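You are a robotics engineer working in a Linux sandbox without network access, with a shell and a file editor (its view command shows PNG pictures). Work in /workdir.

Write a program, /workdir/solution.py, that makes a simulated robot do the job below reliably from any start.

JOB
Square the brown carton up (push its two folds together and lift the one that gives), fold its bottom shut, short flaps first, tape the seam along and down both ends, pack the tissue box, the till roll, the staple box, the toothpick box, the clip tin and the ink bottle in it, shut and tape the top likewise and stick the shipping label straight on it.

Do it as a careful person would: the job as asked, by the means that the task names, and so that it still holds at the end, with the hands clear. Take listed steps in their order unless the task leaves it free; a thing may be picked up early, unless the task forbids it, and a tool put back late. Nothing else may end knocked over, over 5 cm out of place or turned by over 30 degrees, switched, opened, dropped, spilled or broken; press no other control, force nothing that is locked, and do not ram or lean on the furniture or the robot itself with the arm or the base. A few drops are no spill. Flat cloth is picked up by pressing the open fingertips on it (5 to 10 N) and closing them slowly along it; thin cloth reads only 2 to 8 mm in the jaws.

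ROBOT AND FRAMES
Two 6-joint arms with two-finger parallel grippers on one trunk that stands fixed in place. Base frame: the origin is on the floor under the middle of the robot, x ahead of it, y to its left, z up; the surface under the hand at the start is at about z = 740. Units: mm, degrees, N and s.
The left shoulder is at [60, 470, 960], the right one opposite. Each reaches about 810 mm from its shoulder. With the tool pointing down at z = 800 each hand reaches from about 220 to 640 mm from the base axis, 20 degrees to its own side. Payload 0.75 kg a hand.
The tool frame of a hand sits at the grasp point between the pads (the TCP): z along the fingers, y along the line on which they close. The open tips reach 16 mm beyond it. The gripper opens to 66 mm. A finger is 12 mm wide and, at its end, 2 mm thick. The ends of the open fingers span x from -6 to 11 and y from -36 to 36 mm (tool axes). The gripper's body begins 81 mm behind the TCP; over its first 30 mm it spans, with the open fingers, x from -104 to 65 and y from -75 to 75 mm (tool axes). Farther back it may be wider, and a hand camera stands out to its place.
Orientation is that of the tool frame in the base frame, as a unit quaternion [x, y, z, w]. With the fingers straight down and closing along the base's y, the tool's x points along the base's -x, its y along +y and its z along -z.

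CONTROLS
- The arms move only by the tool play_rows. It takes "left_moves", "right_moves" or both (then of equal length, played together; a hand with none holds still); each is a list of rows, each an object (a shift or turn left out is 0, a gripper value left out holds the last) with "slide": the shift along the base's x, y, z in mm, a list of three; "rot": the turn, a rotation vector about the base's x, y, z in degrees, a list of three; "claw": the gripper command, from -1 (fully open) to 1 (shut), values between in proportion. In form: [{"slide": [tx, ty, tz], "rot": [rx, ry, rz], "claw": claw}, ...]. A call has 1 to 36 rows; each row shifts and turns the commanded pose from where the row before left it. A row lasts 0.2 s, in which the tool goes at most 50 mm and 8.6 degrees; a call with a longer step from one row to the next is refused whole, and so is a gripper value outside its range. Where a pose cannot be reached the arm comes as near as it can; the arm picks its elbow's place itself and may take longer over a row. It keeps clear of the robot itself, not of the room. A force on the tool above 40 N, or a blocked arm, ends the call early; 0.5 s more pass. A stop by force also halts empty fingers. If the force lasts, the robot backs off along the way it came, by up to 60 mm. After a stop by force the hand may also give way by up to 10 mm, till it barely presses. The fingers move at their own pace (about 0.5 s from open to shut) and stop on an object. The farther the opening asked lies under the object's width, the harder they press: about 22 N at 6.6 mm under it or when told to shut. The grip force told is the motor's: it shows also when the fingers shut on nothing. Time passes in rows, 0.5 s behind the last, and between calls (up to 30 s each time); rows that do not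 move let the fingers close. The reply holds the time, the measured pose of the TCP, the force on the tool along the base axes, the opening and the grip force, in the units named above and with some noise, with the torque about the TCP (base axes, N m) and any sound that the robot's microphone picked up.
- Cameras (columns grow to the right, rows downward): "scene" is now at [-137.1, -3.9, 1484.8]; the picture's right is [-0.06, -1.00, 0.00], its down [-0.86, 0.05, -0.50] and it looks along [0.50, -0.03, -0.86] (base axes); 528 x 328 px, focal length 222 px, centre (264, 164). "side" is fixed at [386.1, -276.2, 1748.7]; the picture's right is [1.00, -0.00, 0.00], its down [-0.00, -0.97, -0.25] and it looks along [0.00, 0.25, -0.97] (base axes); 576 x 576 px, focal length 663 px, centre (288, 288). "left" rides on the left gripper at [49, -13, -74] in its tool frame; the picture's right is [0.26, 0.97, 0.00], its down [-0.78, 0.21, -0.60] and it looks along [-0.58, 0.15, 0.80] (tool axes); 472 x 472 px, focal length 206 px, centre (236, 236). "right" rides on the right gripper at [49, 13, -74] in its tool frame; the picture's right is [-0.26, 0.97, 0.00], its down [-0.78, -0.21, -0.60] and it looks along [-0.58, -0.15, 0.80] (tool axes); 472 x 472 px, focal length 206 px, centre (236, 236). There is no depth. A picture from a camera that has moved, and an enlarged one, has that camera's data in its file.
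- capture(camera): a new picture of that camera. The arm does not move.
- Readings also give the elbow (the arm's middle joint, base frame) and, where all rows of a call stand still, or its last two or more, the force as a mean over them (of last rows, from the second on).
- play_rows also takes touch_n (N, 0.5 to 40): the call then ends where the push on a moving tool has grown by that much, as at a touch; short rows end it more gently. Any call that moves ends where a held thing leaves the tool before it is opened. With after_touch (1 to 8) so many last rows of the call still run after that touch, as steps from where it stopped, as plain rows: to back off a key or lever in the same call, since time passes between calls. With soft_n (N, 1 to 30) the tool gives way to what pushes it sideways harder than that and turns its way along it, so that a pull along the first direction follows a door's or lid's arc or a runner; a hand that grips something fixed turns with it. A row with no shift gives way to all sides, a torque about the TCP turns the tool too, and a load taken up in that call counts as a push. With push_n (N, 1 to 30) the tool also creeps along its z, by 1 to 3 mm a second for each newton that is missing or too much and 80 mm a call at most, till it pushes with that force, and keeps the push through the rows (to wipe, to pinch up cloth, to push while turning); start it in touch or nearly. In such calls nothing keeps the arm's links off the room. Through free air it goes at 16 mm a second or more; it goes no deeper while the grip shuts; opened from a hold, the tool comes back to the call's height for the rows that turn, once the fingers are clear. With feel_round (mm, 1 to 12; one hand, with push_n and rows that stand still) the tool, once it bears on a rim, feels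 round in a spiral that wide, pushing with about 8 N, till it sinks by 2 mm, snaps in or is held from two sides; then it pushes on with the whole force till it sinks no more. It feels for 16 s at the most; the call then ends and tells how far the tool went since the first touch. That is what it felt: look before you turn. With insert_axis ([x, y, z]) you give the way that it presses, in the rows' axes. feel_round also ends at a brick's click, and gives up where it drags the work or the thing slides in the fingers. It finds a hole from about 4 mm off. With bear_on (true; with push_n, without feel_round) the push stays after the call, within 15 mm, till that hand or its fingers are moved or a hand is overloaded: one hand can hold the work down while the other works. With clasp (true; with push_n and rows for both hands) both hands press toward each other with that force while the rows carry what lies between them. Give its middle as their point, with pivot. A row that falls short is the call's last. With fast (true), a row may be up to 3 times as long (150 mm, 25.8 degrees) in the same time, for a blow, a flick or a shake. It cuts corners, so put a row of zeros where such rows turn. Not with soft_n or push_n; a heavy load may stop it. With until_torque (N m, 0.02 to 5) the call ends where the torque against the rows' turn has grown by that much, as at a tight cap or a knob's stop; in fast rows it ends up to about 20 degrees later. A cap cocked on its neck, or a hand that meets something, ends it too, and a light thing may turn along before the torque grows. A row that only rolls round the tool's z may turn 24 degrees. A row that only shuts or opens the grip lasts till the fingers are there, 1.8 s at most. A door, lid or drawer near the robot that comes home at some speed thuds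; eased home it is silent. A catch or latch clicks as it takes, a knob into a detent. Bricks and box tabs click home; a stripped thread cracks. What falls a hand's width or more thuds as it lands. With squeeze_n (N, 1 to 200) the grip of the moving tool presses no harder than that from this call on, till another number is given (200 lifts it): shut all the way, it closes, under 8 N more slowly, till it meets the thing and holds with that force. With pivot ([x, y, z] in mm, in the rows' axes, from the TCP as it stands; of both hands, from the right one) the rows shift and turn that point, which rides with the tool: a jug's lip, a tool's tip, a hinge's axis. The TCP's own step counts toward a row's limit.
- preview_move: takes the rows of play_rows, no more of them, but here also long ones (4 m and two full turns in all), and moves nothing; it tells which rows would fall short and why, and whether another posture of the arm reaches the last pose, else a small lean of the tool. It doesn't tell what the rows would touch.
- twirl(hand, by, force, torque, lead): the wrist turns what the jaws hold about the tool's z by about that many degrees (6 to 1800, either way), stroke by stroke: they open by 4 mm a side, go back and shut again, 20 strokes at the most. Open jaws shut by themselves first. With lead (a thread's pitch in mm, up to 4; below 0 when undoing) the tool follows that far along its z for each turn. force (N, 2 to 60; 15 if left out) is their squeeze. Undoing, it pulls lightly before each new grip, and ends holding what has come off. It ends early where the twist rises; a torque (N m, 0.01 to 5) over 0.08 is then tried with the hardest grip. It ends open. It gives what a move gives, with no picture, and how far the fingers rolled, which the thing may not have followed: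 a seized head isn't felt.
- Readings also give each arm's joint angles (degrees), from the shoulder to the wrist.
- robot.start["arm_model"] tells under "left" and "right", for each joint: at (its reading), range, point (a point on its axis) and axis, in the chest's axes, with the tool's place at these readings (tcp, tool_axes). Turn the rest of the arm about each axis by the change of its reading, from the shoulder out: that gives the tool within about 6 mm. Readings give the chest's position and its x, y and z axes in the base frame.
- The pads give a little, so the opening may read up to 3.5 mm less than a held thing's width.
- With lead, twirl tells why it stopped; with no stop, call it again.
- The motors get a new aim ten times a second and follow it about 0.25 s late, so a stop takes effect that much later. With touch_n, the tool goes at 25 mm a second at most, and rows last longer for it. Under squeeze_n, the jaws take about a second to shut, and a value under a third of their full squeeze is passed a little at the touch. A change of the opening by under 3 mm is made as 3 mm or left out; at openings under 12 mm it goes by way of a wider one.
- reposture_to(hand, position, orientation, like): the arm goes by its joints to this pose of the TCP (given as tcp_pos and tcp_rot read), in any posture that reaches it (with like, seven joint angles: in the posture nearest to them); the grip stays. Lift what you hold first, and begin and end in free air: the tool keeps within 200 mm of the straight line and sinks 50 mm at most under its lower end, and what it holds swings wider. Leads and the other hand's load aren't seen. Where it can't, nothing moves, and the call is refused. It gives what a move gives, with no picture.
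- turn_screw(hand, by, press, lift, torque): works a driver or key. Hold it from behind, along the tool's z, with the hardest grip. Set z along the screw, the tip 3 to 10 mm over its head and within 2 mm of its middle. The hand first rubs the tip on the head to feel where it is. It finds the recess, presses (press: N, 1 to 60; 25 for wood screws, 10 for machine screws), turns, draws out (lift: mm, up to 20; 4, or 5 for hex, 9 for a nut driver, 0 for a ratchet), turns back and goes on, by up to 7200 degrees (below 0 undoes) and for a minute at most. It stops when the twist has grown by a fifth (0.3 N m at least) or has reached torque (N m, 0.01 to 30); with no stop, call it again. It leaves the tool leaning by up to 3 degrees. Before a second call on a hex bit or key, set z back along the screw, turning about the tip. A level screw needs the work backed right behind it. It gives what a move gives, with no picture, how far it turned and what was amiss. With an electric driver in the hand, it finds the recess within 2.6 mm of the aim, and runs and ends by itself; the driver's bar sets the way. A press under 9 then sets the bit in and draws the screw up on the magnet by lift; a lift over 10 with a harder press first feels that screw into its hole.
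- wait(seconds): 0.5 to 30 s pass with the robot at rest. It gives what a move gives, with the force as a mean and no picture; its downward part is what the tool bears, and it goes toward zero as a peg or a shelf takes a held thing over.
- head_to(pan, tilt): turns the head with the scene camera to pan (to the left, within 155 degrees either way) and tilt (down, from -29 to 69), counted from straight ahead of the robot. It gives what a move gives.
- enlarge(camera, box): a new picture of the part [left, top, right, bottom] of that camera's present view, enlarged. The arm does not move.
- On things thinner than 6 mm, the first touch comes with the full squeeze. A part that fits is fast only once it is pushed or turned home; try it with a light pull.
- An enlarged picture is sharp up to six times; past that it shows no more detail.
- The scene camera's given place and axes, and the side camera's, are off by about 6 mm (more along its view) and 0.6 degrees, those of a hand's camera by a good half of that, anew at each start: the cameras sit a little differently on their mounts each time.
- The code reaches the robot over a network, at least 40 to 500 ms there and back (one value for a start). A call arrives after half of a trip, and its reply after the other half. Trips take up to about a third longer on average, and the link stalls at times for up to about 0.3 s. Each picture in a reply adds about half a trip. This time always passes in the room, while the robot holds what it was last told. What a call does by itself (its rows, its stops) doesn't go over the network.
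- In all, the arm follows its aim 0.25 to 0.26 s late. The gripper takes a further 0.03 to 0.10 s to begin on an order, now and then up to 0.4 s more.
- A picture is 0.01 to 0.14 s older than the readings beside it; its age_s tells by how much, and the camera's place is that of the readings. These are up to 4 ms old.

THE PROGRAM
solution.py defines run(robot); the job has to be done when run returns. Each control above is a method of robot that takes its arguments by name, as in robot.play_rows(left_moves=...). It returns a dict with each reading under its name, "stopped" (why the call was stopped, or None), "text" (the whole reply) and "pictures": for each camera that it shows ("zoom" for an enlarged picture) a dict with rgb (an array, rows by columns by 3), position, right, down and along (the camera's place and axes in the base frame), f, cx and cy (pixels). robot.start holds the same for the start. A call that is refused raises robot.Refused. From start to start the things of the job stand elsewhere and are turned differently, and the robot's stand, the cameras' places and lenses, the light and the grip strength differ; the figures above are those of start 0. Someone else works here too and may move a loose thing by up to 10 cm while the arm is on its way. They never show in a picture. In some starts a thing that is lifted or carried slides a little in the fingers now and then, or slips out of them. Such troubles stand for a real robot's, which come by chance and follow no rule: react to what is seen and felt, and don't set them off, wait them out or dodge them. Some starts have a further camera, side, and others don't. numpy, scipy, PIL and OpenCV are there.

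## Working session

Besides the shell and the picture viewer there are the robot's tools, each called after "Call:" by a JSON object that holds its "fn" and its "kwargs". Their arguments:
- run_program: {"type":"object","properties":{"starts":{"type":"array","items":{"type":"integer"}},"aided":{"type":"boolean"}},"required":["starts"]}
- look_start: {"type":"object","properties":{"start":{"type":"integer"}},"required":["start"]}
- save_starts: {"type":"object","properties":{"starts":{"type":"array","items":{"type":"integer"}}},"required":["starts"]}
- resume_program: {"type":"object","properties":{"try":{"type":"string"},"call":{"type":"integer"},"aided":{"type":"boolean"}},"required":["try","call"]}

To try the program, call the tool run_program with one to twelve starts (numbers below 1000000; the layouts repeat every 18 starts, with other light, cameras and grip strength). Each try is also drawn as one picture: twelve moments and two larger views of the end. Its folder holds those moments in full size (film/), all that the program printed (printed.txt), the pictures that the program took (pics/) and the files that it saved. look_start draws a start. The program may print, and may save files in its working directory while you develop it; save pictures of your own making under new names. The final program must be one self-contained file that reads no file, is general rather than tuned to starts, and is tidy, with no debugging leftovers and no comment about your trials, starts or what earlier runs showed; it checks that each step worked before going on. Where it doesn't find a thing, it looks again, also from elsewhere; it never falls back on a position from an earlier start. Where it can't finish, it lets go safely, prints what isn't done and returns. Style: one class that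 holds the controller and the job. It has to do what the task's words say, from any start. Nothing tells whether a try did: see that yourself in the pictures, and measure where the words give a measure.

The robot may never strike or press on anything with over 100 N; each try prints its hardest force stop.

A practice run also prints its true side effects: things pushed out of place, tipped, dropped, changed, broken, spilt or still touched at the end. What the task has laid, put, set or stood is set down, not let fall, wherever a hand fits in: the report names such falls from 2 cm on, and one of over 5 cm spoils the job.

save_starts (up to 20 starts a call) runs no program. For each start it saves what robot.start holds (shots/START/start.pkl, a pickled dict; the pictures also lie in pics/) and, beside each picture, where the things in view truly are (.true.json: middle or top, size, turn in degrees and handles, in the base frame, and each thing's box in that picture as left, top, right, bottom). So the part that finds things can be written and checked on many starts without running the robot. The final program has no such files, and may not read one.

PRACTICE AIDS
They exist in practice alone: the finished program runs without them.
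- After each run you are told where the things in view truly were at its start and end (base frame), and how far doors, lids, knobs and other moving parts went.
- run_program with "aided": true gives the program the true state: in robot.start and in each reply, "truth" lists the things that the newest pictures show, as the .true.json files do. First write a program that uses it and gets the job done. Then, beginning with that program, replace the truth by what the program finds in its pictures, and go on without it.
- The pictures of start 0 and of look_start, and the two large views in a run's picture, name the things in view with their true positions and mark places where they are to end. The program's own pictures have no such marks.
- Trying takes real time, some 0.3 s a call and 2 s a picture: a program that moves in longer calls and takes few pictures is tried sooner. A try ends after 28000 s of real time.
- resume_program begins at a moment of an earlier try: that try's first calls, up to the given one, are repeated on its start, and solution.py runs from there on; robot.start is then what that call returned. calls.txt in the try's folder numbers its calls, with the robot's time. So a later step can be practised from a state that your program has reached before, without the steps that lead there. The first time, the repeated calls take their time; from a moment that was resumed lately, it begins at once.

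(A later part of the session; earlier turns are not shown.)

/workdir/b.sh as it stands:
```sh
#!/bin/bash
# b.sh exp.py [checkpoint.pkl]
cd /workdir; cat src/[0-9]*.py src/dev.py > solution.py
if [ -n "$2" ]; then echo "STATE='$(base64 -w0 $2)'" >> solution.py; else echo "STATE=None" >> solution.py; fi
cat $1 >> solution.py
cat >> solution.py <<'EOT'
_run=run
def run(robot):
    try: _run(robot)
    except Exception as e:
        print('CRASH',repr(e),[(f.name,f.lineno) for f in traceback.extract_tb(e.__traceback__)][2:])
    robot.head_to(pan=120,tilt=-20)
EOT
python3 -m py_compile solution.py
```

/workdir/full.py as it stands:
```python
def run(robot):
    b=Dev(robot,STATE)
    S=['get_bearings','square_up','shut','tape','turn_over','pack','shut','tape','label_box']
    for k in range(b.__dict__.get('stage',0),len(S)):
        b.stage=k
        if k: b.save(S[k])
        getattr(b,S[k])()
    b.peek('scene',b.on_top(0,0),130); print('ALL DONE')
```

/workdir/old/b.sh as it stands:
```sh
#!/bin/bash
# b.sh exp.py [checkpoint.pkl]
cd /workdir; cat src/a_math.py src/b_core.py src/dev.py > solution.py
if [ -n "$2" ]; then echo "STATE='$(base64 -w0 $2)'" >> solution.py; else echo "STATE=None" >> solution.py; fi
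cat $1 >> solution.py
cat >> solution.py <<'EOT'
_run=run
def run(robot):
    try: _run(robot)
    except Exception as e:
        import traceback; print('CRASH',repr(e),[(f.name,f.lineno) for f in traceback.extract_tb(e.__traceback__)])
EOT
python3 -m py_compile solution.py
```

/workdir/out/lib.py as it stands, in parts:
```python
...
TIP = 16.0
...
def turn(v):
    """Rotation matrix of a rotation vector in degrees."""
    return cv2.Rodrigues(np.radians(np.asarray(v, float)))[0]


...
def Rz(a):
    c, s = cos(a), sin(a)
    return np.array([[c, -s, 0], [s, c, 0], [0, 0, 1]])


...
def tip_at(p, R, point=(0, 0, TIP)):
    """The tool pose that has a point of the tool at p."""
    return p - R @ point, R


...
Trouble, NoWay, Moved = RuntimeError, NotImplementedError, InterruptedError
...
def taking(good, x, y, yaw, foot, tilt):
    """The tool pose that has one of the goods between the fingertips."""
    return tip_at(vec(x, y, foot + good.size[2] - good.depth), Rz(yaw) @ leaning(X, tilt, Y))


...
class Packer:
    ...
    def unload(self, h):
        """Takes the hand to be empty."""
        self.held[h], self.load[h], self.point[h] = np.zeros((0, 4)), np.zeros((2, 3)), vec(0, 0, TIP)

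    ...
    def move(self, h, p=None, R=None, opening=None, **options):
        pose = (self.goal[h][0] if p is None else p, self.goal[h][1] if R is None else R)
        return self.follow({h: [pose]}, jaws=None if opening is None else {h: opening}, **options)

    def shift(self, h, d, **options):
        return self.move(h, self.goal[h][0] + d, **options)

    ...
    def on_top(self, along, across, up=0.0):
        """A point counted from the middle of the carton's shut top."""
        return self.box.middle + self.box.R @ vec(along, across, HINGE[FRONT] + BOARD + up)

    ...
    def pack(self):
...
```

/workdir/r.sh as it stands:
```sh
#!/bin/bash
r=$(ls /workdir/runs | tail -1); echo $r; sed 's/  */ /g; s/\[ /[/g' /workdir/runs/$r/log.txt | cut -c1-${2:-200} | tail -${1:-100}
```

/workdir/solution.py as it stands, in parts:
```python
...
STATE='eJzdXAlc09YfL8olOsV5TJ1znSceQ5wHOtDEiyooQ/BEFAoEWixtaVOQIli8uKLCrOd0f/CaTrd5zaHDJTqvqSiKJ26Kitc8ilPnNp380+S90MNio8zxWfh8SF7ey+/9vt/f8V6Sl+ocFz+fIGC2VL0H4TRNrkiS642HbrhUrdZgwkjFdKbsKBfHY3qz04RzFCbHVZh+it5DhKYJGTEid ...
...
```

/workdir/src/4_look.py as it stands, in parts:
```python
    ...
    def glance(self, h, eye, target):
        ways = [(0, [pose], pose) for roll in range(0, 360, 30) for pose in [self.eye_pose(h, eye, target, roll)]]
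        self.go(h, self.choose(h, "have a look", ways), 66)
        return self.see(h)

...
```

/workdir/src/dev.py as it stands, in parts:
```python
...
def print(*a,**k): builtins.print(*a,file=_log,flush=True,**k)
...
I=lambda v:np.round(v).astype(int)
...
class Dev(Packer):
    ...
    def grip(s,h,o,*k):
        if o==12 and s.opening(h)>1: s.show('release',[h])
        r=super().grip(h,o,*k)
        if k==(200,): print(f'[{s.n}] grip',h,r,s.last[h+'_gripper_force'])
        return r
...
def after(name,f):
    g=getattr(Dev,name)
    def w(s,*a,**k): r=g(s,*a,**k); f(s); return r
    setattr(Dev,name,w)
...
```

```bash
cd /workdir && cat > e.py <<'EOF'
def run(robot):
    b=Dev(robot,STATE)
    after('draw_near',lambda s:print('drawn'))
    f=Dev.plan_carry
    def g(s,h,n,*a): r=f(s,h,n,*a); print(f'[{s.n}]',h[0],n[:4],I(r[0][:3]),I(r[1][:3]),r[2],s.forms[n].tumble); return r
    Dev.plan_carry=g
    t=Dev.take; todo={'tissue box','clip tin','till roll','ink bottle'}
    def take(s,h,n,place,tilt):
        r=t(s,h,n,place,tilt)
        if n in todo:
            todo.remove(n)
            p,R=taking(s.forms[n],*place+(0,0,0,30),tilt); tip=p+R[:,2]*TIP
            for ax,d in product((Y,X),(65,-65,55,-55)):
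                try:
                    s.move(h,*tip_at(tip,turn(Rz(place[2])@ax*d)@R)); print('turned',ax,d); break
                except Trouble: pass
            s.grip(h,66); s.unload(h); s.shift(h,70*Z); print('DROP'); raise Moved()
        return r
    Dev.take=take
    b.pack(); b.glance('right',b.on_top(0,0,250),b.box.middle); print('DONE')
EOF
ls runs/113_start59 | grep ck_; ls runs/123_start59 | head -30; cat ck.sh; sed -n 1,197p src/dev.py
```

```text
ck_126.pkl
ck_177.pkl
ck_310.pkl
ck_333.pkl
ck_657.pkl
ck_66.pkl
ck_696.pkl
ck_833.pkl
calls.txt
film
film.png
log.txt
pics
printed.txt
solution.py
v_0335_box.pkl
v_0336_seek.pkl
v_0337_seek.pkl
v_0338_seek.pkl
v_0339_seek.pkl
v_0340_seek.pkl
v_0341_seek.pkl
v_0344_closer.pkl
v_0361_box.pkl
v_0362_seek.pkl
v_0363_seek.pkl
v_0364_seek.pkl
v_0365_seek.pkl
v_0366_seek.pkl
v_0367_seek.pkl
v_0371_closer.pkl
v_0388_box.pkl
v_0389_seek.pkl
v_0390_seek.pkl
v_0391_seek.pkl
v_0392_seek.pkl
v_0393_seek.pkl
v_0396_closer.pkl
#!/bin/bash
python3 -c "
import pickle
open('/workdir/out/ck.pkl','wb').write(pickle.load(open('/workdir/runs/$1.pkl','rb'))['state'])"


import builtins, pickle, base64, json, traceback, zlib
np.set_printoptions(precision=1,suppress=True,linewidth=200)
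_log=open('log.txt','w')
def print(*a,**k): builtins.print(*a,file=_log,flush=True,**k)
A=vec
I=lambda v:np.round(v).astype(int)
def pack_view(v): return (np.clip(v.rgb+.5,0,255).astype(np.uint8),)+tuple(v[1:])
EDGE=[230,260,230,245,320,240,255,290,260,245,240,270,280,260,235,245,300,240]
LAY=[(420,-77),(485,-79),(441,-155),(462,-31),(518,-66),(490,-182),(452,-121),(503,-135),(492,-126),(449,-75),(480,-128),(516,-139),(506,-128),(510,-205),(451,-81),(455,-93),(538,-184),(493,-114)]
SIDES=('front','right','back','left')
def true_box(truth,near):
    T={t['name'][13:]:t for t in truth if t['name'].startswith('brown carton')}
    now=lambda n,d=0:T.get(n,{}).get('now',d)
    cs=[now(n,None) for n in('left wall','right wall')]+[180-now('back wall') if 'back wall' in T else None]; cs=[c for c in cs if c is not None]
    corner=np.mean(cs) if cs else 90.
    fl=min(near.lower)>80; up,lo=(tuple(now(f'{k} {e} flap',d) for k in SIDES) for e,d in(('bottom',90*(fl or min(near.upper)>80)),('top',90*(fl and min(near.upper)>80))))
    names=[n for k in SIDES for n in((k+' wall' if k!='front' else ''),k+' bottom flap',k+' top flap')]
    def res(x,R0):
        R=turn(x[3:6])@R0; P=panels(Box(x[:3],R,x[6],up,lo)); o=[[(x[6]-corner)*(3 if cs else .01)]]
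        for i,n in enumerate(names):
            if n in T:
                o.append(P[i][1]-T[n]['centre'])
                if 'axis' in T[n]: o.append(60*np.cross(P[i][0][:,0 if i%3 else 2],T[n]['axis']))
        return np.concatenate(o)
    f,R0=min(((least_squares(res,np.r_[near.middle,0,0,0,corner],args=(near.R@M,)),near.R@M) for M in(np.eye(3),Rx(180),Ry(180),Rz(180))),key=lambda c:c[0].cost)
    x=f.x; R=turn(x[3:6])@R0; c=x[6]; sw=lambda a,o:tuple(a[i] for i in o)
    bs=[Box(x[:3],R,c,up,lo),Box(x[:3],R@Rz(180),c,sw(up,(2,3,0,1)),sw(lo,(2,3,0,1))),Box(x[:3],R@Rx(180),180-c,sw(lo,(2,1,0,3)),sw(up,(2,1,0,3))),Box(x[:3],R@Ry(180),180-c,sw(lo,(0,3,2,1)),sw(up,(0,3,2,1)))]
    return min(bs,key=lambda b:norm(turn_of(b.R@near.R.T)))
class Dev(Packer):
    n=0
    def __init__(s,robot,state=None):
        s.reply=robot.start; s.known={}
        if state:
            s.robot=robot; s.__dict__.update(pickle.loads(zlib.decompress(base64.b64decode(state))))
            s.things.pop('red tape gun',0); s.__dict__.setdefault('gun_home',s.gun); s.__dict__.setdefault('goods',{}); s.__dict__.setdefault('packed',[]); s.__dict__.setdefault('doubt',dict.fromkeys(GOODS,0)); s.forms={k:Good(*v) for k,v in s.__dict__.get('forms',GOODS).items()}
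            s.__dict__.setdefault('gains',{'scene':A(1.04,.96,1),'left':A(.99,.97,1.04),'right':A(1,.96,1.05)})
            for a,b in(('gun','tape gun'),('tape gun board','gun board'),('label feeder','label')):
                if a in s.things: s.things[b]=s.things.pop(a)
            s.things.pop('shipping label',0); s.__dict__.setdefault('label',A(577,174,0))
            if len(s.__dict__.get('grasp',''))==3: s.grasp=holding_gun(np.zeros(3),np.eye(3),*s.grasp)
            if 'box' in s.__dict__: s.box=Box(*s.box)
            if 'wide' in s.__dict__: s.wide=View(*s.wide)
            if 'left_tcp_pos' in robot.start: s.last=robot.start
        else: super().__init__(robot)
        for t in robot.start.get('truth',[]): s.known[t['name']]=t
    def call(s,name,**k):
        r=super().call(name,**k); s.n+=1; s.reply=r
        if r.get('stopped'): print(f'   [{s.n}] STOP',r['stopped'][:110])
        if r.get('heard') and not s.rolling: print(f'   [{s.n}] HEARD',r['heard'])
        for l in r.get('text','').split('\n'):
            if name=='play_rows' and not l.startswith(('clock','left_','right_','chest','head','left joints','right joints','stopped','heard','truth','stops so far')) and l: print(f'   [{s.n}] TEXT',l[:170])
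        for t in r.get('truth',[]): s.known[t['name']]=t
        return r
    def save(s,tag=''):
        open(f'ck_{s.n}.pkl','wb').write(s.state()); print('CHECKPOINT',s.n,tag,'t=%.0f'%s.last['clock'])
    def dump(s,tag,**d):
        d={k:pack_view(v) if isinstance(v,View) else v for k,v in d.items()}
        pickle.dump(d|{'truth':s.reply.get('truth'),'known':s.known,'q':{h:s.joints(h) for h in HANDS},'open':{h:s.opening(h) for h in HANDS}},open(f'd_{s.n:04d}_{tag}.pkl','wb'))
    def need(s,name):
        for c in('scene','left','right','side'):
            if any(t['name']==name for t in s.reply.get('truth',[])): return True
            try: s.call('capture',camera=c)
            except Exception: pass
    def resync(s,h):
        if s.n>60: print(f'[{s.n}] RESYNC',h,s.trim[h]+s.posture[h]-s.joints(h))
        super().resync(h)
    def thing(s,name): return s.known.get(name)
    def cs(s):
        T={t['name']:t for t in s.reply.get('truth',[])}; o=''
        for n in('brown carton','brown carton inside'):
            if n in T: t=T[n]; o+=f"{n[13:15]}{I(t.get('centre',t.get('top')))} yaw={t['yaw']:.0f} tilt={t.get('tilt')} "; break
        for n,t in sorted(T.items()):
            if 'now' in t and abs(t['now']-90)>2.5 and abs(t['now'])>2.5: o+=''.join(w[0].upper() if i==0 else w[0] for i,w in enumerate(n.split()[2:4]))+f"={t['now']:.0f} "
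        print('      ',o)
    def ts(s,name):
        t=[t for t in s.reply.get('truth',[]) if t['name']==name]; print('      ',t and {k:v for k,v in t[0].items() if k not in('box','size')})
    def true_grip(s):
        t=[t for t in s.reply.get('truth',[]) if t['name']=='red tape gun']
        if not t: return None
        p,R=s.pose('right'); c,h=(A(*t[0]['centre'])-p)@R,(A(*t[0]['handles'][0])-p)@R; d=c-h
        a=np.degrees(np.arctan2(-d[0],d[2])); w=np.degrees(np.arcsin(d[1]/norm(d)))-10
        return a,w,h+3.6*unit(d*(1,0,1)),t[0]
    def fresh(s,name): return next((t for t in s.reply.get('truth',[]) if t['name']==name),None)
    def locate(s,name,view,*a,**k):
        r=super().locate(name,view,*a,**k); s.q=s.qq=max(r[0],s.q if s.tries else 0); s.tries+=1; Dev.view=view; return r
    tries=0; q=0; frame=None
    def qs(s): o=f'q={s.q:.2f}'+(f'x{s.tries}' if s.tries>1 else ''); s.tries=0; return o
    def state(s):
        d={k:v for k,v in s.__dict__.items() if k not in('robot','reply')}|{'last':{k:v for k,v in s.last.items() if k not in('pictures','truth','text')}}
        if 'box' in d: d['box']=tuple(s.box)
        d['forms']={k:tuple(v) for k,v in s.forms.items()}
        if 'wide' in d: d['wide']=(None,)+tuple(s.wide[1:])
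        return zlib.compress(pickle.dumps(d))
    def keep(s,tag,st,*a): pickle.dump({'view':pack_view(Dev.view),'state':st,'args':a,'truth':s.reply.get('truth')},open(f'v_{s.n:04d}_{tag}.pkl','wb'))
    def seek(s,name,near,*a):
        st=s.state()
        try: p=super().seek(name,near,*a)
        finally: s.keep('seek',st,name)
        t=s.fresh({'label':'shipping label','tape gun':'red tape gun'}.get(name,name)); d=norm(p[:2]-near[:2]); q=s.qs()
        if (d>7 and s.n>70) or p[3] or s.q<.37: print(f'[{s.n}]',name,I(p),q,'moved %.0f'%d,t and f"err {I(wrap(p[:3]-A(*t['centre'][:2],t['yaw']),180))} z {t['foot_top_z'][0]:.0f} tilt {t['tilt']}" or '')
        return p
    def find_box(s,*a,**k):
        st,was=s.state(),s.box
        try: super().find_box(*a,**k)
        finally: s.keep('box',st,*map(tuple,a))
        b=s.box; e=''
        if s.fresh('brown carton') or s.fresh('brown carton back wall'):
            t=true_box(s.reply['truth'],b); s.frame=(t.middle,t.R); e=f'err {I(measures(b)-measures(t))} dz {b.middle[2]-t.middle[2]:.0f}'
        d=I(measures(b)-measures(was))[:4]; q=s.qs()
        if abs(d).max()>3 or s.qq<.5 or k: print(f'[{s.n}] box','L' if lies(b) else 'U',I(measures(b)),q,'off',d,e)
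    def look_closer(s,h,name,p):
        st=s.state()
        try: d=super().look_closer(h,name,p); q=s.qs(); (norm(d)>7 or s.qq<.4 or len(s.held[h])) and print(f'[{s.n}]','held' if len(s.held[h]) else 'closer',h[0],name[:4],I(d),q); return d
        except Moved: print(f'[{s.n}] closer',h,name,'MOVED',s.qs()); raise
        finally: s.keep('closer',st,h,name,p)
    def make_sure(s,name,f):
        try: super().make_sure(name,f)
        except Moved: print(f'[{s.n}] MOVED',name); raise
    def rel(s):
        G=s.pose('right')[1]@s.grasp[1].T; pin=s.grasp[0]+3*s.grasp[1][:,2]-GRIP; a=-heading(s.grasp[1][::2,2]); o=f"at {I((s.tip('right')-s.on_top(0,0))@s.box.R)} lean {np.degrees(np.arcsin(G[2,1])):.0f} a={a:.0f} pin {I(pin)} wag {I(turn_of(s.grasp[1]@holding_gun(0*Z,np.eye(3),a)[1].T)[::2])} {s.qs()}"
        t=s.fresh('red tape gun')
        if t and s.frame: o+=f" TRUE {I((A(*t['centre'])+G@ROLLER-s.frame[0])@s.frame[1]-54*Z)}"
        return o
    rolling=False
    def find_grasp(s):
        st=s.state()
        try: super().find_grasp()
        finally: s.keep('held',st)
        if not s.rolling: print(f'[{s.n}] grasp',s.rel())
    def roll(s,*a):
        s.rolling=True; o=super().roll(*a); s.rolling=False; print(f'[{s.n}]',*(f'{x:g}' for x in (*a,0,0)[:6]),s.rel(),'st',I(s.steer),o if o!='None' else ''); return o
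    def peek(s,c,P,mm):
        if c=='scene': return s.zoom(A(*P),mm)
        cam=s.mounted(c,View(None,0,0,205.5,A(235.5,235.5))) if c in HANDS else view_of(s.call('capture',camera=c)['pictures'][c])
        size=2*cam.centre+1; half=size*min(.5,cam.f*mm/max(1,(P-cam.p)@cam.R[:,2])/size[1]); at=np.clip(project(cam,A(*P)),half,size-half)
        s.call('enlarge',camera=c,box=[int(b) for b in(*(at-half),*(at+half))])
    def feltf(s,h):
        q=s.joints(h); cmd=inverse(h,*s.aim[h],q-s.zero[h])
        d=cmd+s.zero[h]+sag(h,q)-q-wind_up(h,q,*s.load[h])
        J=np.column_stack([wind_up(h,q,e,s.point[h]) for e in np.eye(3)])
        return np.linalg.lstsq(J/JOINT_FRICTION[:,None],d/JOINT_FRICTION,rcond=None)[0]
    def show(s,tag='',hs=HANDS,C=np.eye(3)):
        o=f'[{s.n}] {tag}'
        for h in hs:
            p,R=s.pose(h); gp,gR=s.goal[h]
            try: f=I(s.feltf(h)@C)
            except Exception: f=None
            o+=f' | {h[0]} e={I((p+R@s.point[h]-gp-gR@s.point[h])@C)} r={norm(turn_of(R@gR.T)):.0f} f={f} op={s.opening(h):.0f}'
        print(o)
    def adjust(s,place,sightings):
        0 and s.dump('cal',place=place,mount=dict(s.mount),sightings=[(c,q,pack_view(v),(r[0][1:],r[1])) for c,q,v,r in sightings])
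        super().adjust(place,sightings); print('views',len(sightings),'flat',s.flat)
    def squeeze(s,place,*a):
        super().squeeze(place,*a)
        if a[0] in(135,): s.show(f'th={a[0]} span={s.span():.0f}',C=Rz(place[2]))
    def prise_open(s,k):
        r=super().prise_open(k); print('prise',k,r,'ground %.1f'%s.ground); return r
    verbose=False
    def grip(s,h,o,*k):
        if o==12 and s.opening(h)>1: s.show('release',[h])
        r=super().grip(h,o,*k)
        if k==(200,): print(f'[{s.n}] grip',h,r,s.last[h+'_gripper_force'])
        return r
    def follow(s,paths,*a,**k):
        r=super().follow(paths,*a,**k)
        if s.verbose: s.show(hs=list(paths),C=s.box.R); s.cs()
        return r
def checkpointed(*names):
    for nm in names:
        def f(s,*a,_f=getattr(Dev,nm),_n=nm,**k): s.save(_n); return _f(s,*a,**k)
        setattr(Dev,nm,f)
def verbose(*names):
    for nm in names:
        def f(s,*a,_f=getattr(Dev,nm),**k):
            Dev.verbose=True
            try: return _f(s,*a,**k)
            finally: Dev.verbose=False
        setattr(Dev,nm,f)
def after(name,f):
    g=getattr(Dev,name)
    def w(s,*a,**k): r=g(s,*a,**k); f(s); return r
    setattr(Dev,name,w)
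def stepwise(look=None):
    f=Dev.follow
    def g(s,paths,*a,**k):
        for i in range(len(next(iter(paths.values())))):
            r=f(s,{h:p[i:i+1] for h,p in paths.items()},*a,**k)
            if look: look(s)
            if r: return r
    Dev.follow=g

def note_tape(s,out,contrast,view,across):
    s.digits=(s.digits if out else 'tape')+' '+''.join(str(min(9,int(20*c))) for c in contrast[::2 if out else 5]); s.dump('tape',view=view,marks=across)
    if out==1: print(f'[{s.n}]',s.digits)
Dev.note_tape=note_tape
```

```bash
cd /workdir && ls runs/123_start59 | tail -12; ./ck.sh 123_start59/$(ls runs/123_start59 | grep box.pkl | tail -1 | sed 's/.pkl//'); ./b.sh e.py out/ck.pkl
```

```text
v_0417_seek.pkl
v_0418_seek.pkl
v_0419_seek.pkl
v_0420_seek.pkl
v_0421_seek.pkl
v_0425_closer.pkl
v_0443_box.pkl
v_0444_seek.pkl
v_0445_seek.pkl
v_0446_seek.pkl
v_0447_seek.pkl
v_0450_closer.pkl
```

Call:
{"fn": "resume_program", "kwargs": {"try": "123_start59", "call": 442, "aided": true}}

```text
start 59: the program ran to its end; ended at 1461 s after 351 calls; force stops 1, the hardest at 43 N; side effects: none; picture: runs/124_start59/film.png
truly, at the start (base frame, mm): tissue box middle [482.0, 43.0, 768.0], turned -178.0 degrees; brown carton inside top [445.0, -181.0, 823.0], turned -91.0 degrees; till roll middle [477.0, 199.0, 776.0], turned 92.0 degrees; staple box middle [579.0, 46.0, 761.0], turned -178.0 degrees; toothpick box middle [574.0, 202.0, 763.0], turned -178.0 degrees; clip tin middle [576.0, 124.0, 762.0], turned 92.0 degrees; ink bottle middle [479.0, 121.0, 779.0], turned 92.0 degrees; shipping label middle [365.0, 117.0, 823.0], turned 92.0 degrees; label feeder middle [339.0, 116.0, 785.0], turned 92.0 degrees; goods board middle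 [445.0, 119.0, 744.0], turned 92.0 degrees; brown carton left bottom flap middle [402.0, -156.0, 748.0], turned to 0.0 degrees (shut 90.0, open 0.0); brown carton front bottom flap middle [398.0, -181.0, 742.0], turned to 0.0 degrees (shut 90.0, open 0.0); brown carton left wall middle [489.0, -156.0, 748.0], turned to 2.0 degrees (shut 90.0, open 0.0); brown carton back bottom flap middle [396.0, -341.0, 751.0], turned to 0.0 degrees (shut 90.0, open 0.0); brown carton back wall middle [488.0, -341.0, 751.0], turned to 178.0 degrees (shut 90.0, open 0.0); brown carton left top flap middle [577.0, -157.0, 748.0], turned to 0.0 degrees (shut 90.0, open 0.0)
truly, at the end (base frame, mm): brown carton middle [497.0, -374.0, 792.0], turned -96.0 degrees; tissue box middle [439.0, -423.0, 767.0], turned -48.0 degrees; brown carton inside top [416.0, -365.0, 748.0], turned -96.0 degrees; till roll middle [465.0, -307.0, 776.0], turned 166.0 degrees; staple box middle [395.0, -314.0, 760.0], turned 127.0 degrees; toothpick box middle [397.0, -314.0, 788.0], turned 127.0 degrees; clip tin middle [438.0, -422.0, 801.0], turned 169.0 degrees; ink bottle middle [366.0, -367.0, 775.0], turned 6.0 degrees; shipping label middle [373.0, 109.0, 823.0], turned 89.0 degrees; brown carton front top flap middle [497.0, -374.0, 884.0], turned to 0.1 degrees (shut 90.0, open 0.0); brown carton back top flap middle [335.0, -358.0, 884.0], turned to 1.0 degrees (shut 90.0, open 0.0); brown carton right top flap middle [405.0, -472.0, 880.0], turned to -0.1 degrees (shut 90.0, open 0.0); brown carton left top flap middle [427.0, -259.0, 880.0], turned to -1.2 degrees (shut 90.0, open 0.0); brown carton back wall middle [334.0, -358.0, 792.0], turned to 90.5 degrees (shut 90.0, open 0.0);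 brown carton right wall middle [405.0, -472.0, 792.0], turned to 89.5 degrees (shut 90.0, open 0.0); brown carton left wall middle [427.0, -260.0, 792.0], turned to 89.5 degrees (shut 90.0, open 0.0)
truly, parts that move: brown carton left bottom flap turns from 90 (shut) to 0 (open) degrees: 0 at the start, 0 to 89.9 on the way, 89.9 at the end; brown carton front bottom flap turns from 90 (shut) to 0 (open) degrees: 0 at the start, 0 to 90.2 on the way, 90.2 at the end; brown carton left wall turns from 90 (shut) to 0 (open) degrees: 2 at the start, 2 to 89.5 on the way, 89.5 at the end; brown carton back bottom flap turns from 90 (shut) to 0 (open) degrees: 0 at the start, 0 to 90.2 on the way, 90.2 at the end; brown carton back wall turns from 90 (shut) to 0 (open) degrees: 178 at the start, 90.5 to 178 on the way, 90.5 at the end; brown carton left top flap turns from 90 (shut) to 0 (open) degrees: 0 at the start, -1.2 to 0 on the way, -1.2 at the end; brown carton front top flap turns from 90 (shut) to 0 (open) degrees: 0.1 at the start, 0.1 to 0.1 on the way, 0.1 at the end; brown carton right top flap turns from 90 (shut) to 0 (open) degrees: -0.1 at the start, -0.1 to -0.1 on the way, -0.1 at the end
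```

```bash
cd /workdir && ./r.sh 50 150
```

```text
124_start59
[447] l tiss [478 41 2] [321 -96 300] 15 (0, 0, 0)
turned [0. 1. 0.] -65
DROP
[476] tissue box [478 47 8 1] q=0.48x18 moved 6 err [-2 1 7] z 748 tilt 90
[477] l tiss [478 47 188] [321 -96 100] -12 (0, 90, 0)
[480] closer l tiss [-3 -1 0 -6] q=0.55
[497] l tiss [324 -98 99] [351 -99 140] -25 (0, 90, 0)
[518] l tiss [355 -102 137] [379 -117 320] -36 (0, 90, 0)
[542] r tiss [382 -119 320] [437 -423 -49] 28 (0, 0, 0)
[567] l clip [572 122 280] [321 -96 640] 30 (0, 0, 0)
turned [0. 1. 0.] -65
DROP
[586] clip tin [600 163 101 1] q=0.51x2 moved 49 err [-4 -2 73] z 744 tilt 88
[586] l clip [600 163 101] [351 -99 680] -36 (0, 90, 0)
[590] closer l clip [0 2 2 -8] q=0.63
[610] r clip [348 -97 100] [437 -423 -49] 28 (0, 0, 0)
[635] l till [471 194 300] [321 -96 660] 15 (0, 0, 0)
turned [0. 1. 0.] -65
DROP
[651] till roll [474 199 120 1] q=0.61x2 moved 6 err [-4 -2 -90] z 740 tilt 90
[651] l till [474 199 120] [321 -95 620] -48 (0, 90, 0)
[671] r till [323 -89 20] [459 -310 37] 28 (0, 0, 0)
 [682] STOP stopped in row 5 (right hand): the held thing left the tool; the commanded pose is now the measured one
[682] RESYNC right [0. -3.4 -1. 3.1 3.7 -4.1]
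[687] r till [320 -95 100] [459 -310 37] 28 (0, 0, 0)
[708] l ink [477 119 320] [321 -96 660] 15 (0, 0, 0)
 [720] STOP stopped in row 11 (left hand): the force on the tool passed its limit at 43 N (the readings are from after the
[720] RESYNC left [0. 4.5 0.5 -0.5 -4. -0.4]
turned [0. 1. 0.] -65
DROP
[725] ink bottle [484 119 143 1] q=0.45x2 moved 7 err [-5 -1 -87] z 742 tilt 90
[725] l ink [484 119 167] [321 -96 460] -12 (0, 90, 0)
[735] RESYNC left [0.1 1.1 -2. -0.3 1.5 -0.1]
[748] ink bottle [325 -102 78 0] q=0.52 moved 7 err [-3 0 -89] z 733 tilt 90
[748] l ink [325 -102 54] [321 -95 620] -36 (0, 90, 0)
[767] r ink [324 -89 20] [365 -366 161] 28 (0, 0, 0)
DONE
```

```bash
cd /workdir; ./b.sh full.py; cat src/5_square.py src/6_fold.py
```

```text
    # ---- squaring the carton up ----

    def others(self, *but):
        return [b for name, bs in self.things.items() if name not in ("table", "carton") + but for b in bs]

    def floor_room(self, points, place, *but):
        """The least level distance from some points, given in the axes of a place, to what stands on the table."""
        balls = carried(np.column_stack([points, np.zeros((len(points), 2))]), vec(*place[:2], TABLE), Rz(place[2]))
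        return gaps(balls, [(R, middle, half + 500 * Z) for R, middle, half in self.others(*but)]).min()

    def lying_place(self, step, least, most, ahead=0):
        """The place, within some shifts of the lying carton, at which the hands fit best for a step of squaring up."""
        reach = LONG + 2 * SHORT * cos(step[0])
        rim = border((LONG + reach) / 2, 130) + ((reach - LONG) / 2, 0)
        hands = np.vstack([carried(hand_balls(h, 24), *pose) for h, pose in at_folds(np.zeros(3), *step[:4], 4).items()])

        def cost(place):
            nearest = min(place[0] + Rz(place[2])[0, :2] @ p for p in ((-LONG, -40), (LONG, -60), (reach, -40)))
            qs = [self.inverse(h, *pose) for at in (step, EASING[0], EASING[-1]) for h, pose in at_folds(place, *at[:4]).items()]
            if nearest < self.edge or min(map(margin, qs)) < 4:
                return np.inf
            rub = min(self.floor_room(rim, self.flat + (place - self.flat) * k) + 3 - (6 + step[0] / 6) * k ** 4
                      for k in np.linspace(0.2, 1, 5))
            room = gaps(carried(hands, vec(*place[:2], 0), Rz(place[2])), self.others()).min()
            return (max(0, 18 + step[0] / 6 - room) ** 2 + 3 * min(0, rub) ** 2 + max(0, 12 - min(map(slack, qs))) ** 2
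                    + norm((place - self.flat) * (1, 1, 4)) / 10 + (max(0, ahead - place[0]) / 2) ** 2)

        dice = np.random.default_rng(2)
        best = (cost(self.flat) - 25, self.flat)
        for k in range(2500):
            shift = dice.uniform(least, most) if k < 1800 else best[1] - self.flat + dice.normal(0, (10, 4, 1.5))
            place = self.flat + np.clip(shift, least, most)
            best = min(best, (cost(place), place), key=first)
        if not np.isfinite(best[0]):
            raise Trouble("there is no place at which both hands reach the carton's folds")
        return best[1]

    def sliding(self, h, place, spots):
        """Tool poses that keep a fingertip on a spot of the flat carton while it slides to a place."""
        ways = []
        for spot, tilt, aside in product(spots, (10, 25, 38, 50), range(-60, 61, 15)):
            on = [vec(*p[:2], TABLE + 8) + Rz(p[2]) @ vec(*spot, 0) for p in np.linspace(self.flat, place, 5)]
            C = Rz(heading(on[0] - shoulder(h)) + aside)
            poses = [tip_at(p, leaning(C[:, 0], tilt, C[:, 1]), HEEL) for p in on]
            ways.append((tilt / 10 + abs(aside) / 20 - spot[1] / 40, poses, poses))
        return self.choose(h, "the flat carton", ways, least=6, opening=8, touching=("table", "carton"))

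    def slide_flat(self, place):
        """Presses the fingertips on the flat carton and draws it to a place; it takes both hands to turn it."""
        try:
            paths = {"left": self.sliding("left", place, [(-65, 0), (-80, -105), (-40, -105)])}
        except Trouble:
            paths = {}
            place = self.flat + 0.7 * (place - self.flat + (Rz(place[2]) - Rz(self.flat[2]))[:, 0] * SHORT) * (1, 1, 0)
        paths["right"] = self.sliding("right", place, [(90, 0), (90, -40)])
        for h in paths:
            self.go(h, moved(paths[h][0], 40 * Z), 8)
        self.make_sure("carton", self.find_flat)
        self.follow({h: paths[h][:1] for h in paths}, step=10)
        for h in paths:
            self.push[h] = unit(paths[h][-1][0] - paths[h][0][0] - Z) * 2 - Z * 7
        self.stay(*paths)
        self.follow(paths, step=10, hold=1)
        self.follow({h: [moved(poses[-1], (poses[-1][0] - self.pose(h)[0]) * (1, 1, 0))] for h, poses in paths.items()}, step=6, hold=1)
        self.ease()
        self.follow({h: [moved(paths[h][-1], 60 * Z)] for h in paths})
        self.flat = place

    def squeeze(self, place, corner, lift, left_tilt, right_tilt, force):
        """Pushes the folds together till the carton's corner has that angle."""
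        u = Rz(place[2])[:, 0]
        self.push = {"left": u * min(force, 12) - Z * (3 + force / 2) * (lift == 0), "right": -u * force}
        poses = at_folds(place, corner, lift, left_tilt, right_tilt)
        poses["left"] = moved(poses["left"], self.ground * Z)
        self.follow({h: [poses[h]] for h in HANDS}, step=4 if corner < 20 else 7)

    def span(self):
        return norm(self.tip("right") - self.tip("left"))

    def prise_open(self, higher):
        """Pushes the flat carton's folds together and lifts the right one; tells whether the carton gave."""
        u = Rz(self.flat[2])[:, 0]
        beside = at_folds(self.flat, *SQUARING[0][:4], off=6)
        self.point = {h: TOE for h in HANDS}
        for h in HANDS:
            self.go(h, moved(beside[h], 70 * Z), 24)
        self.make_sure("carton", self.find_box)
        self.follow({h: [moved(beside[h], 16 * Z)] for h in HANDS}, step=15)
        self.settle(*HANDS)
        self.follow({"left": [moved(beside["left"], 4 * Z)], "right": [beside["right"]]}, step=5)
        self.touch_down(*HANDS)
        self.ground = (self.goal["left"][0] - beside["left"][0])[2]
        self.shift("right", Z * higher)
        self.settle("right", within=0.8)
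        self.shift("right", -u * 16, step=4)
        self.push = {"left": u * 4 - Z * 6, "right": -u * 4}
        self.stay(*HANDS)
        flat, start = self.span(), dict(self.goal)
        self.flat[:2] += (u * ((self.tip("left") - vec(*self.flat[:2], 0)) @ u + LONG + 1))[:2]
        if abs(flat - 370) < 12:
            self.push = {"left": u * 10 - Z * 8, "right": -u * 10}
            self.stay(*HANDS)
            for step in SQUARING[1:5]:
                self.squeeze(self.flat, *step)
            if 12 < flat - self.span() < 36:
                return True
            self.follow({h: [start[h]] for h in HANDS}, step=8)
        self.ease()
        self.follow({h: [moved(beside[h], 4 * Z), moved(beside[h], 90 * Z)] for h in HANDS}, step=15)
        return False

    def overbend(self):
        """Squeezes the opened carton past square and lets it spring back."""
        u, end = Rz(self.flat[2])[:, 0], self.lying_place(EASING[-1], (-30, -80, 0), (80, 0, 0), ahead=400)
        for step in SQUARING[5:]:
            self.flat = self.flat - u * 6 * (step[0] > 100)
            self.squeeze(self.flat, *step)
        for step, place in zip(EASING, np.linspace(self.flat, end, len(EASING))):
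            self.squeeze(place, *step)
        self.follow({"left": [moved(self.goal["left"], 10 * Z - 14 * u)], "right": [moved(self.goal["right"], 60 * u)]}, step=7)
        self.shift("left", 110 * Z - 30 * u)
        self.things["carton"] = panels(lying(*end, 78))
        self.park(*HANDS)
        self.flat, self.box = end, lying(*end, 78)

    def stand_up(self, spot):
        """Takes the open carton by a long flap and stands it at a place."""
        box, ways = self.box, []
        high = HINGE[FRONT] + (BOARD / 2 if min(box.lower) > 80 else FLAP)
        start = measures(box)[:3]
        spot[2] = start[2] + wrap(spot[2] - start[2], 180)
        boxes = []
        for roll, part in STANDING:
            x, y, yaw = start + (spot - start) * part
            boxes.append(box._replace(middle=vec(x, y, box.middle[2]), R=Rz(yaw)))
            if lies(box):
                boxes[-1] = Box(vec(x, y, TABLE + 82 * cos(roll) + high * sin(roll)), Rz(yaw) @ Rx(90 - roll),
                                box.corner, (roll / 5 - 18,) * 4, box.lower)
        for along, slant, flip in product((-40, 0, 40), range(-48, 49, 8), (1, -1)):
            poses = [pinching(step, BACK, along, 48, slant, flip) for step in boxes]
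            poses = [backed(poses[0], 50)] + poses + [backed(poses[-1], 60)]
            ways.append((abs(along) / 8 + abs(slant) / 16, poses, poses))
        poses = self.choose("right", "a flap of the carton", ways, opening=60, touching=("carton",))
        self.go("right", poses[0], 60)
        self.settle("right", within=3)
        self.make_sure("carton", self.find_box)
        self.move("right", *poses[1], step=12)
        if self.pinch_flap("right"):
            self.follow({"right": poses[2:-1]}, step=15, hold=1, squeeze_n=26)
            self.box = boxes[-1]
        self.release_flap("right", 36)
        self.move("right", *backed(self.goal["right"], 60), step=15)
        self.find_box(box)

    def work_place(self, best=FOLDING_PLACE):
        """The free place for the standing carton that is nearest to the one at which the hands work best."""
        rated = []
        for x, y in product(range(320, 520, 5), range(-420, -80, 5)):
            room = self.floor_room(border(108, 83), (x, y, best[2]))
            rated.append((abs(x - best[0]) + abs(y - best[1]) + 30 * max(0, 35 - room) + 3 * max(0, self.edge + 115 - x), x, y))
        return vec(*min(rated)[1:], best[2])

    def place_flat(self):
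        for near_enough in (9, 9, 12, 16, 20):
            place = self.lying_place(SQUARING[0], (-220, -80, -15), (40, 80, 35))
            if norm((place - self.flat) * (1, 1, 3)) < near_enough:
                break
            self.slide_flat(place)
            self.find_flat()

    def stand_at(self, best):
        for _ in range(4):
            with suppress(Moved):
                self.stand_up(self.work_place(best))
            if not lies(self.box):
                return
        raise Trouble("the carton does not stand")

    def square_up(self):
        self.find_flat()
        for higher in (0.5, 2, 0, 3, 1, 2, 0, 4):
            with suppress(Moved):
                self.place_flat()
                if self.prise_open(higher):
                    self.overbend()
            self.find_flat(2, 20, 50)
            if self.box.corner > 60:
                return self.stand_at(FOLDING_PLACE)
        raise Trouble("the flat carton does not give")

    # ---- folding the flaps ----

    def on_top(self, along, across, up=0.0):
        """A point counted from the middle of the carton's shut top."""
        return self.box.middle + self.box.R @ vec(along, across, HINGE[FRONT] + BOARD + up)

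    def behind_flap(self, k, along, out, fold):
        p, F = on_flap(self.box, k, along, out, fold)
        return p - 3 * F[:, 1]

    def expect(self, *upper):
        self.box = self.box._replace(upper=upper)
        self.things["carton"] = panels(self.box) + [b for name in self.packed for b in good_blocks(self.forms[name], *self.berth(name))]

    def bend(self, k, folds, place):
        """Pinches a flap, slides the carton by it to a place and leads the flap through some folds."""
        box, ways = self.box._replace(middle=vec(*place[:2], self.box.middle[2]), R=Rz(place[2]), corner=90.0), []
        for along, slant, flip in product((-20, 0, 20), range(-40, 41, 8), (1, -1)):
            poses = [pinching(self.box, k, along, out, slant, flip) for out in (95, 55)]
            poses += [pinching(box, k, along, 55, slant, flip, fold) for fold in folds]
            poses.append(pinching(box, k, along, 95, slant, flip, folds[-1]))
            ways.append((abs(along) / 10 + abs(slant) / 8, poses, poses))
        poses = self.choose("right", "a flap", ways, opening=8, touching=("carton",), least=-6)
        self.go("right", poses[0], 36)
        self.settle("right", within=3)
        self.make_sure("carton", self.find_box)
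        self.move("right", *poses[1], step=15)
        way_out = poses[0]
        if self.pinch_flap("right"):
            way_out = poses[-1]
            self.follow({"right": poses[2:-1]}, step=10)
            self.box = folded(box, k, folds[-1])
        self.release_flap("right", 24)
        self.move("right", *way_out, step=15)
        self.find_box()

    def crease(self):
        """Bends the short flaps in between the long ones, which holds the carton square."""
        for k in (LEFT, RIGHT) * 3:
            if self.box.upper[k] < 14 and max(self.box.lower) < 45:
                with suppress(Moved):
                    self.bend(k, (15, 35, 56, 28), self.work_place())

    def bring(self, best):
        """Slides the standing carton to its place for some work, unless it is there."""
        for _ in range(4):
            place = self.work_place(best)
            if norm((measures(self.box)[:3] - place) * (1, 1, 3)) < 22:
                break
            with suppress(Moved):
                self.bend(LEFT, [self.box.upper[LEFT]], place)

    def fold_short_flaps(self):
        """Each hand folds a short flap; the right hand's open jaws then hold both down."""
        (u, v, _), now = self.box.R.T, self.box.upper
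        self.point = {h: vec(0, 0, TIP) for h in HANDS}
        self.box = self.box._replace(corner=90.0)
        self.expect(now[FRONT], 106, now[BACK], 106)
        right = [tip_at(self.behind_flap(RIGHT, 14, 58 + fold / 8, fold), axes(-Z, -u), (0, -34, TIP))
                 for fold in (now[RIGHT] - 14, *np.maximum(now[RIGHT], (30, 55, 64, 72, 78, 92, 104)))]
        ways = []
        for tilt, off, flip in product((35, 40, 45, 50), (0, 10, 20), (1, -1)):
            poses = [tip_at(self.behind_flap(LEFT, -14, 60 - fold / 5.5, fold), Rz(off) @ leaning(u, tilt, flip * v))
                     for fold in (now[LEFT] - 14, *np.maximum(now[LEFT], (30, 58, 80, 95, 106, 106, 106)))]
            ways.append((tilt / 3 + off / 3, poses, poses))
        left = self.choose("left", "the left short flap", ways, opening=16, touching=("carton",), least=-3,
                           others=[self.inverse("right", *pose) for pose in right])
        self.expect(*now)
        self.go("right", moved(right[0], 50 * Z), 66)
        self.go("left", backed(left[0], 30), 16)
        self.make_sure("carton", self.find_box)
        self.follow({"left": left[:1], "right": right[:1]}, step=15)
        self.settle(*HANDS, within=2.5)
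        self.follow({"left": left[1:], "right": right[1:]}, step=8)
        self.expect(now[FRONT], 104, now[BACK], 104)
        self.shift("left", 60 * Z - 70 * u, step=15)
        self.find_box()

    def fold_near_flap(self):
        """The left hand pinches the near flap and holds it bent over the short ones."""
        now, ways = self.box.upper, []
        self.expect(90, 90, now[BACK], 90)
        for slant, along, flip in product((54, 58, 62, 66, 70), (-55, -65), (1, -1)):
            poses = [pinching(self.box, FRONT, along - 20, 100, slant, flip, now[FRONT])]
            poses += [pinching(self.box, FRONT, along, 55, slant, flip, fold) for fold in np.linspace(now[FRONT], 58, 5)]
            ways.append((abs(slant - 58) / 3, poses[1:], poses))
        poses = self.choose("left", "the near long flap", ways, opening=4, touching=("carton",), least=-3)
        self.expect(*now)
        self.go("left", poses[0], 30)
        self.settle("left", within=2.5)
        self.move("left", *poses[1], step=12)
        if not self.pinch_flap("left"):
            raise Moved("the fingers miss the near long flap")
        self.push["left"] = self.box.R @ (0, 2, -6)
        self.follow({"left": poses[2:]}, step=8)
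        self.expect(58, 88, now[BACK], 88)

    def astride(self, along, up):
        """The pose of the right hand with a fingertip over each long flap."""
        return tip_at(self.on_top(along, 0, up), self.box.R @ leaning(-X, 20, Y))

    def press_flaps(self, along):
        self.push["right"] = -12 * Z
        self.move("right", *self.astride(along, 2), step=8)
        self.expect(90, 90, 90, 90)

    def fold_far_flap(self):
        """The right hand draws the far flap over, takes the near one from the left hand and presses both down."""
        def behind(fold):
            return tip_at(self.behind_flap(BACK, 15, 68, fold), self.astride(0, 0)[1], (0, 34, TIP))

        self.shift("right", self.box.R @ (15, 0, 125))
        self.find_box()
        start = behind(self.box.upper[BACK] - 14)
        self.go("right", moved(start, 40 * Z), 66)
        self.move("right", *start)
        for fold in (25, 45, 64, 66, 68, 70):
            self.push = {"left": self.box.R @ (0, 4.5, -4), "right": self.box.R @ (0, -3.5 * cos(fold), -5 * sin(fold))}
            self.follow({"left": [self.goal["left"]], "right": [behind(fold)]}, step=8)
            self.box = folded(self.box, BACK, fold - 6)
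            self.find_box(flaps=[BACK])
            if self.box.upper[BACK] > 54:
                self.ease("left")
                self.release_flap("left", 16)
                self.move("left", *backed(self.goal["left"], 80), step=15)
                self.press_flaps(-15)
                self.ease()
                self.move("right", *self.astride(-15, 80), step=12)
                return
        raise Moved("the carton slides away under the far long flap")

    def let_go(self):
        """Opens the hands and takes them out of the way."""
        self.ease()
        for h in HANDS:
            if self.opening(h) < 16:
                self.release_flap(h, 24)
            self.park(h)

    def shut(self):
        for _ in range(5):
            with suppress(Moved):
                if self.box.upper[LEFT] < 75:
                    self.crease()
                    self.bring(FOLDING_PLACE)
                    self.fold_short_flaps()
                self.fold_near_flap()
                self.fold_far_flap()
            near, right, far, left = self.box.upper
            self.expect(near / 2, right, far / 2, left)
            self.let_go()
            self.find_box(flaps=(BACK, LEFT, RIGHT))
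            if self.box.upper[BACK] > 38 and self.box.upper[LEFT] > 75:
                return
        raise Trouble("the flaps do not stay folded")
```

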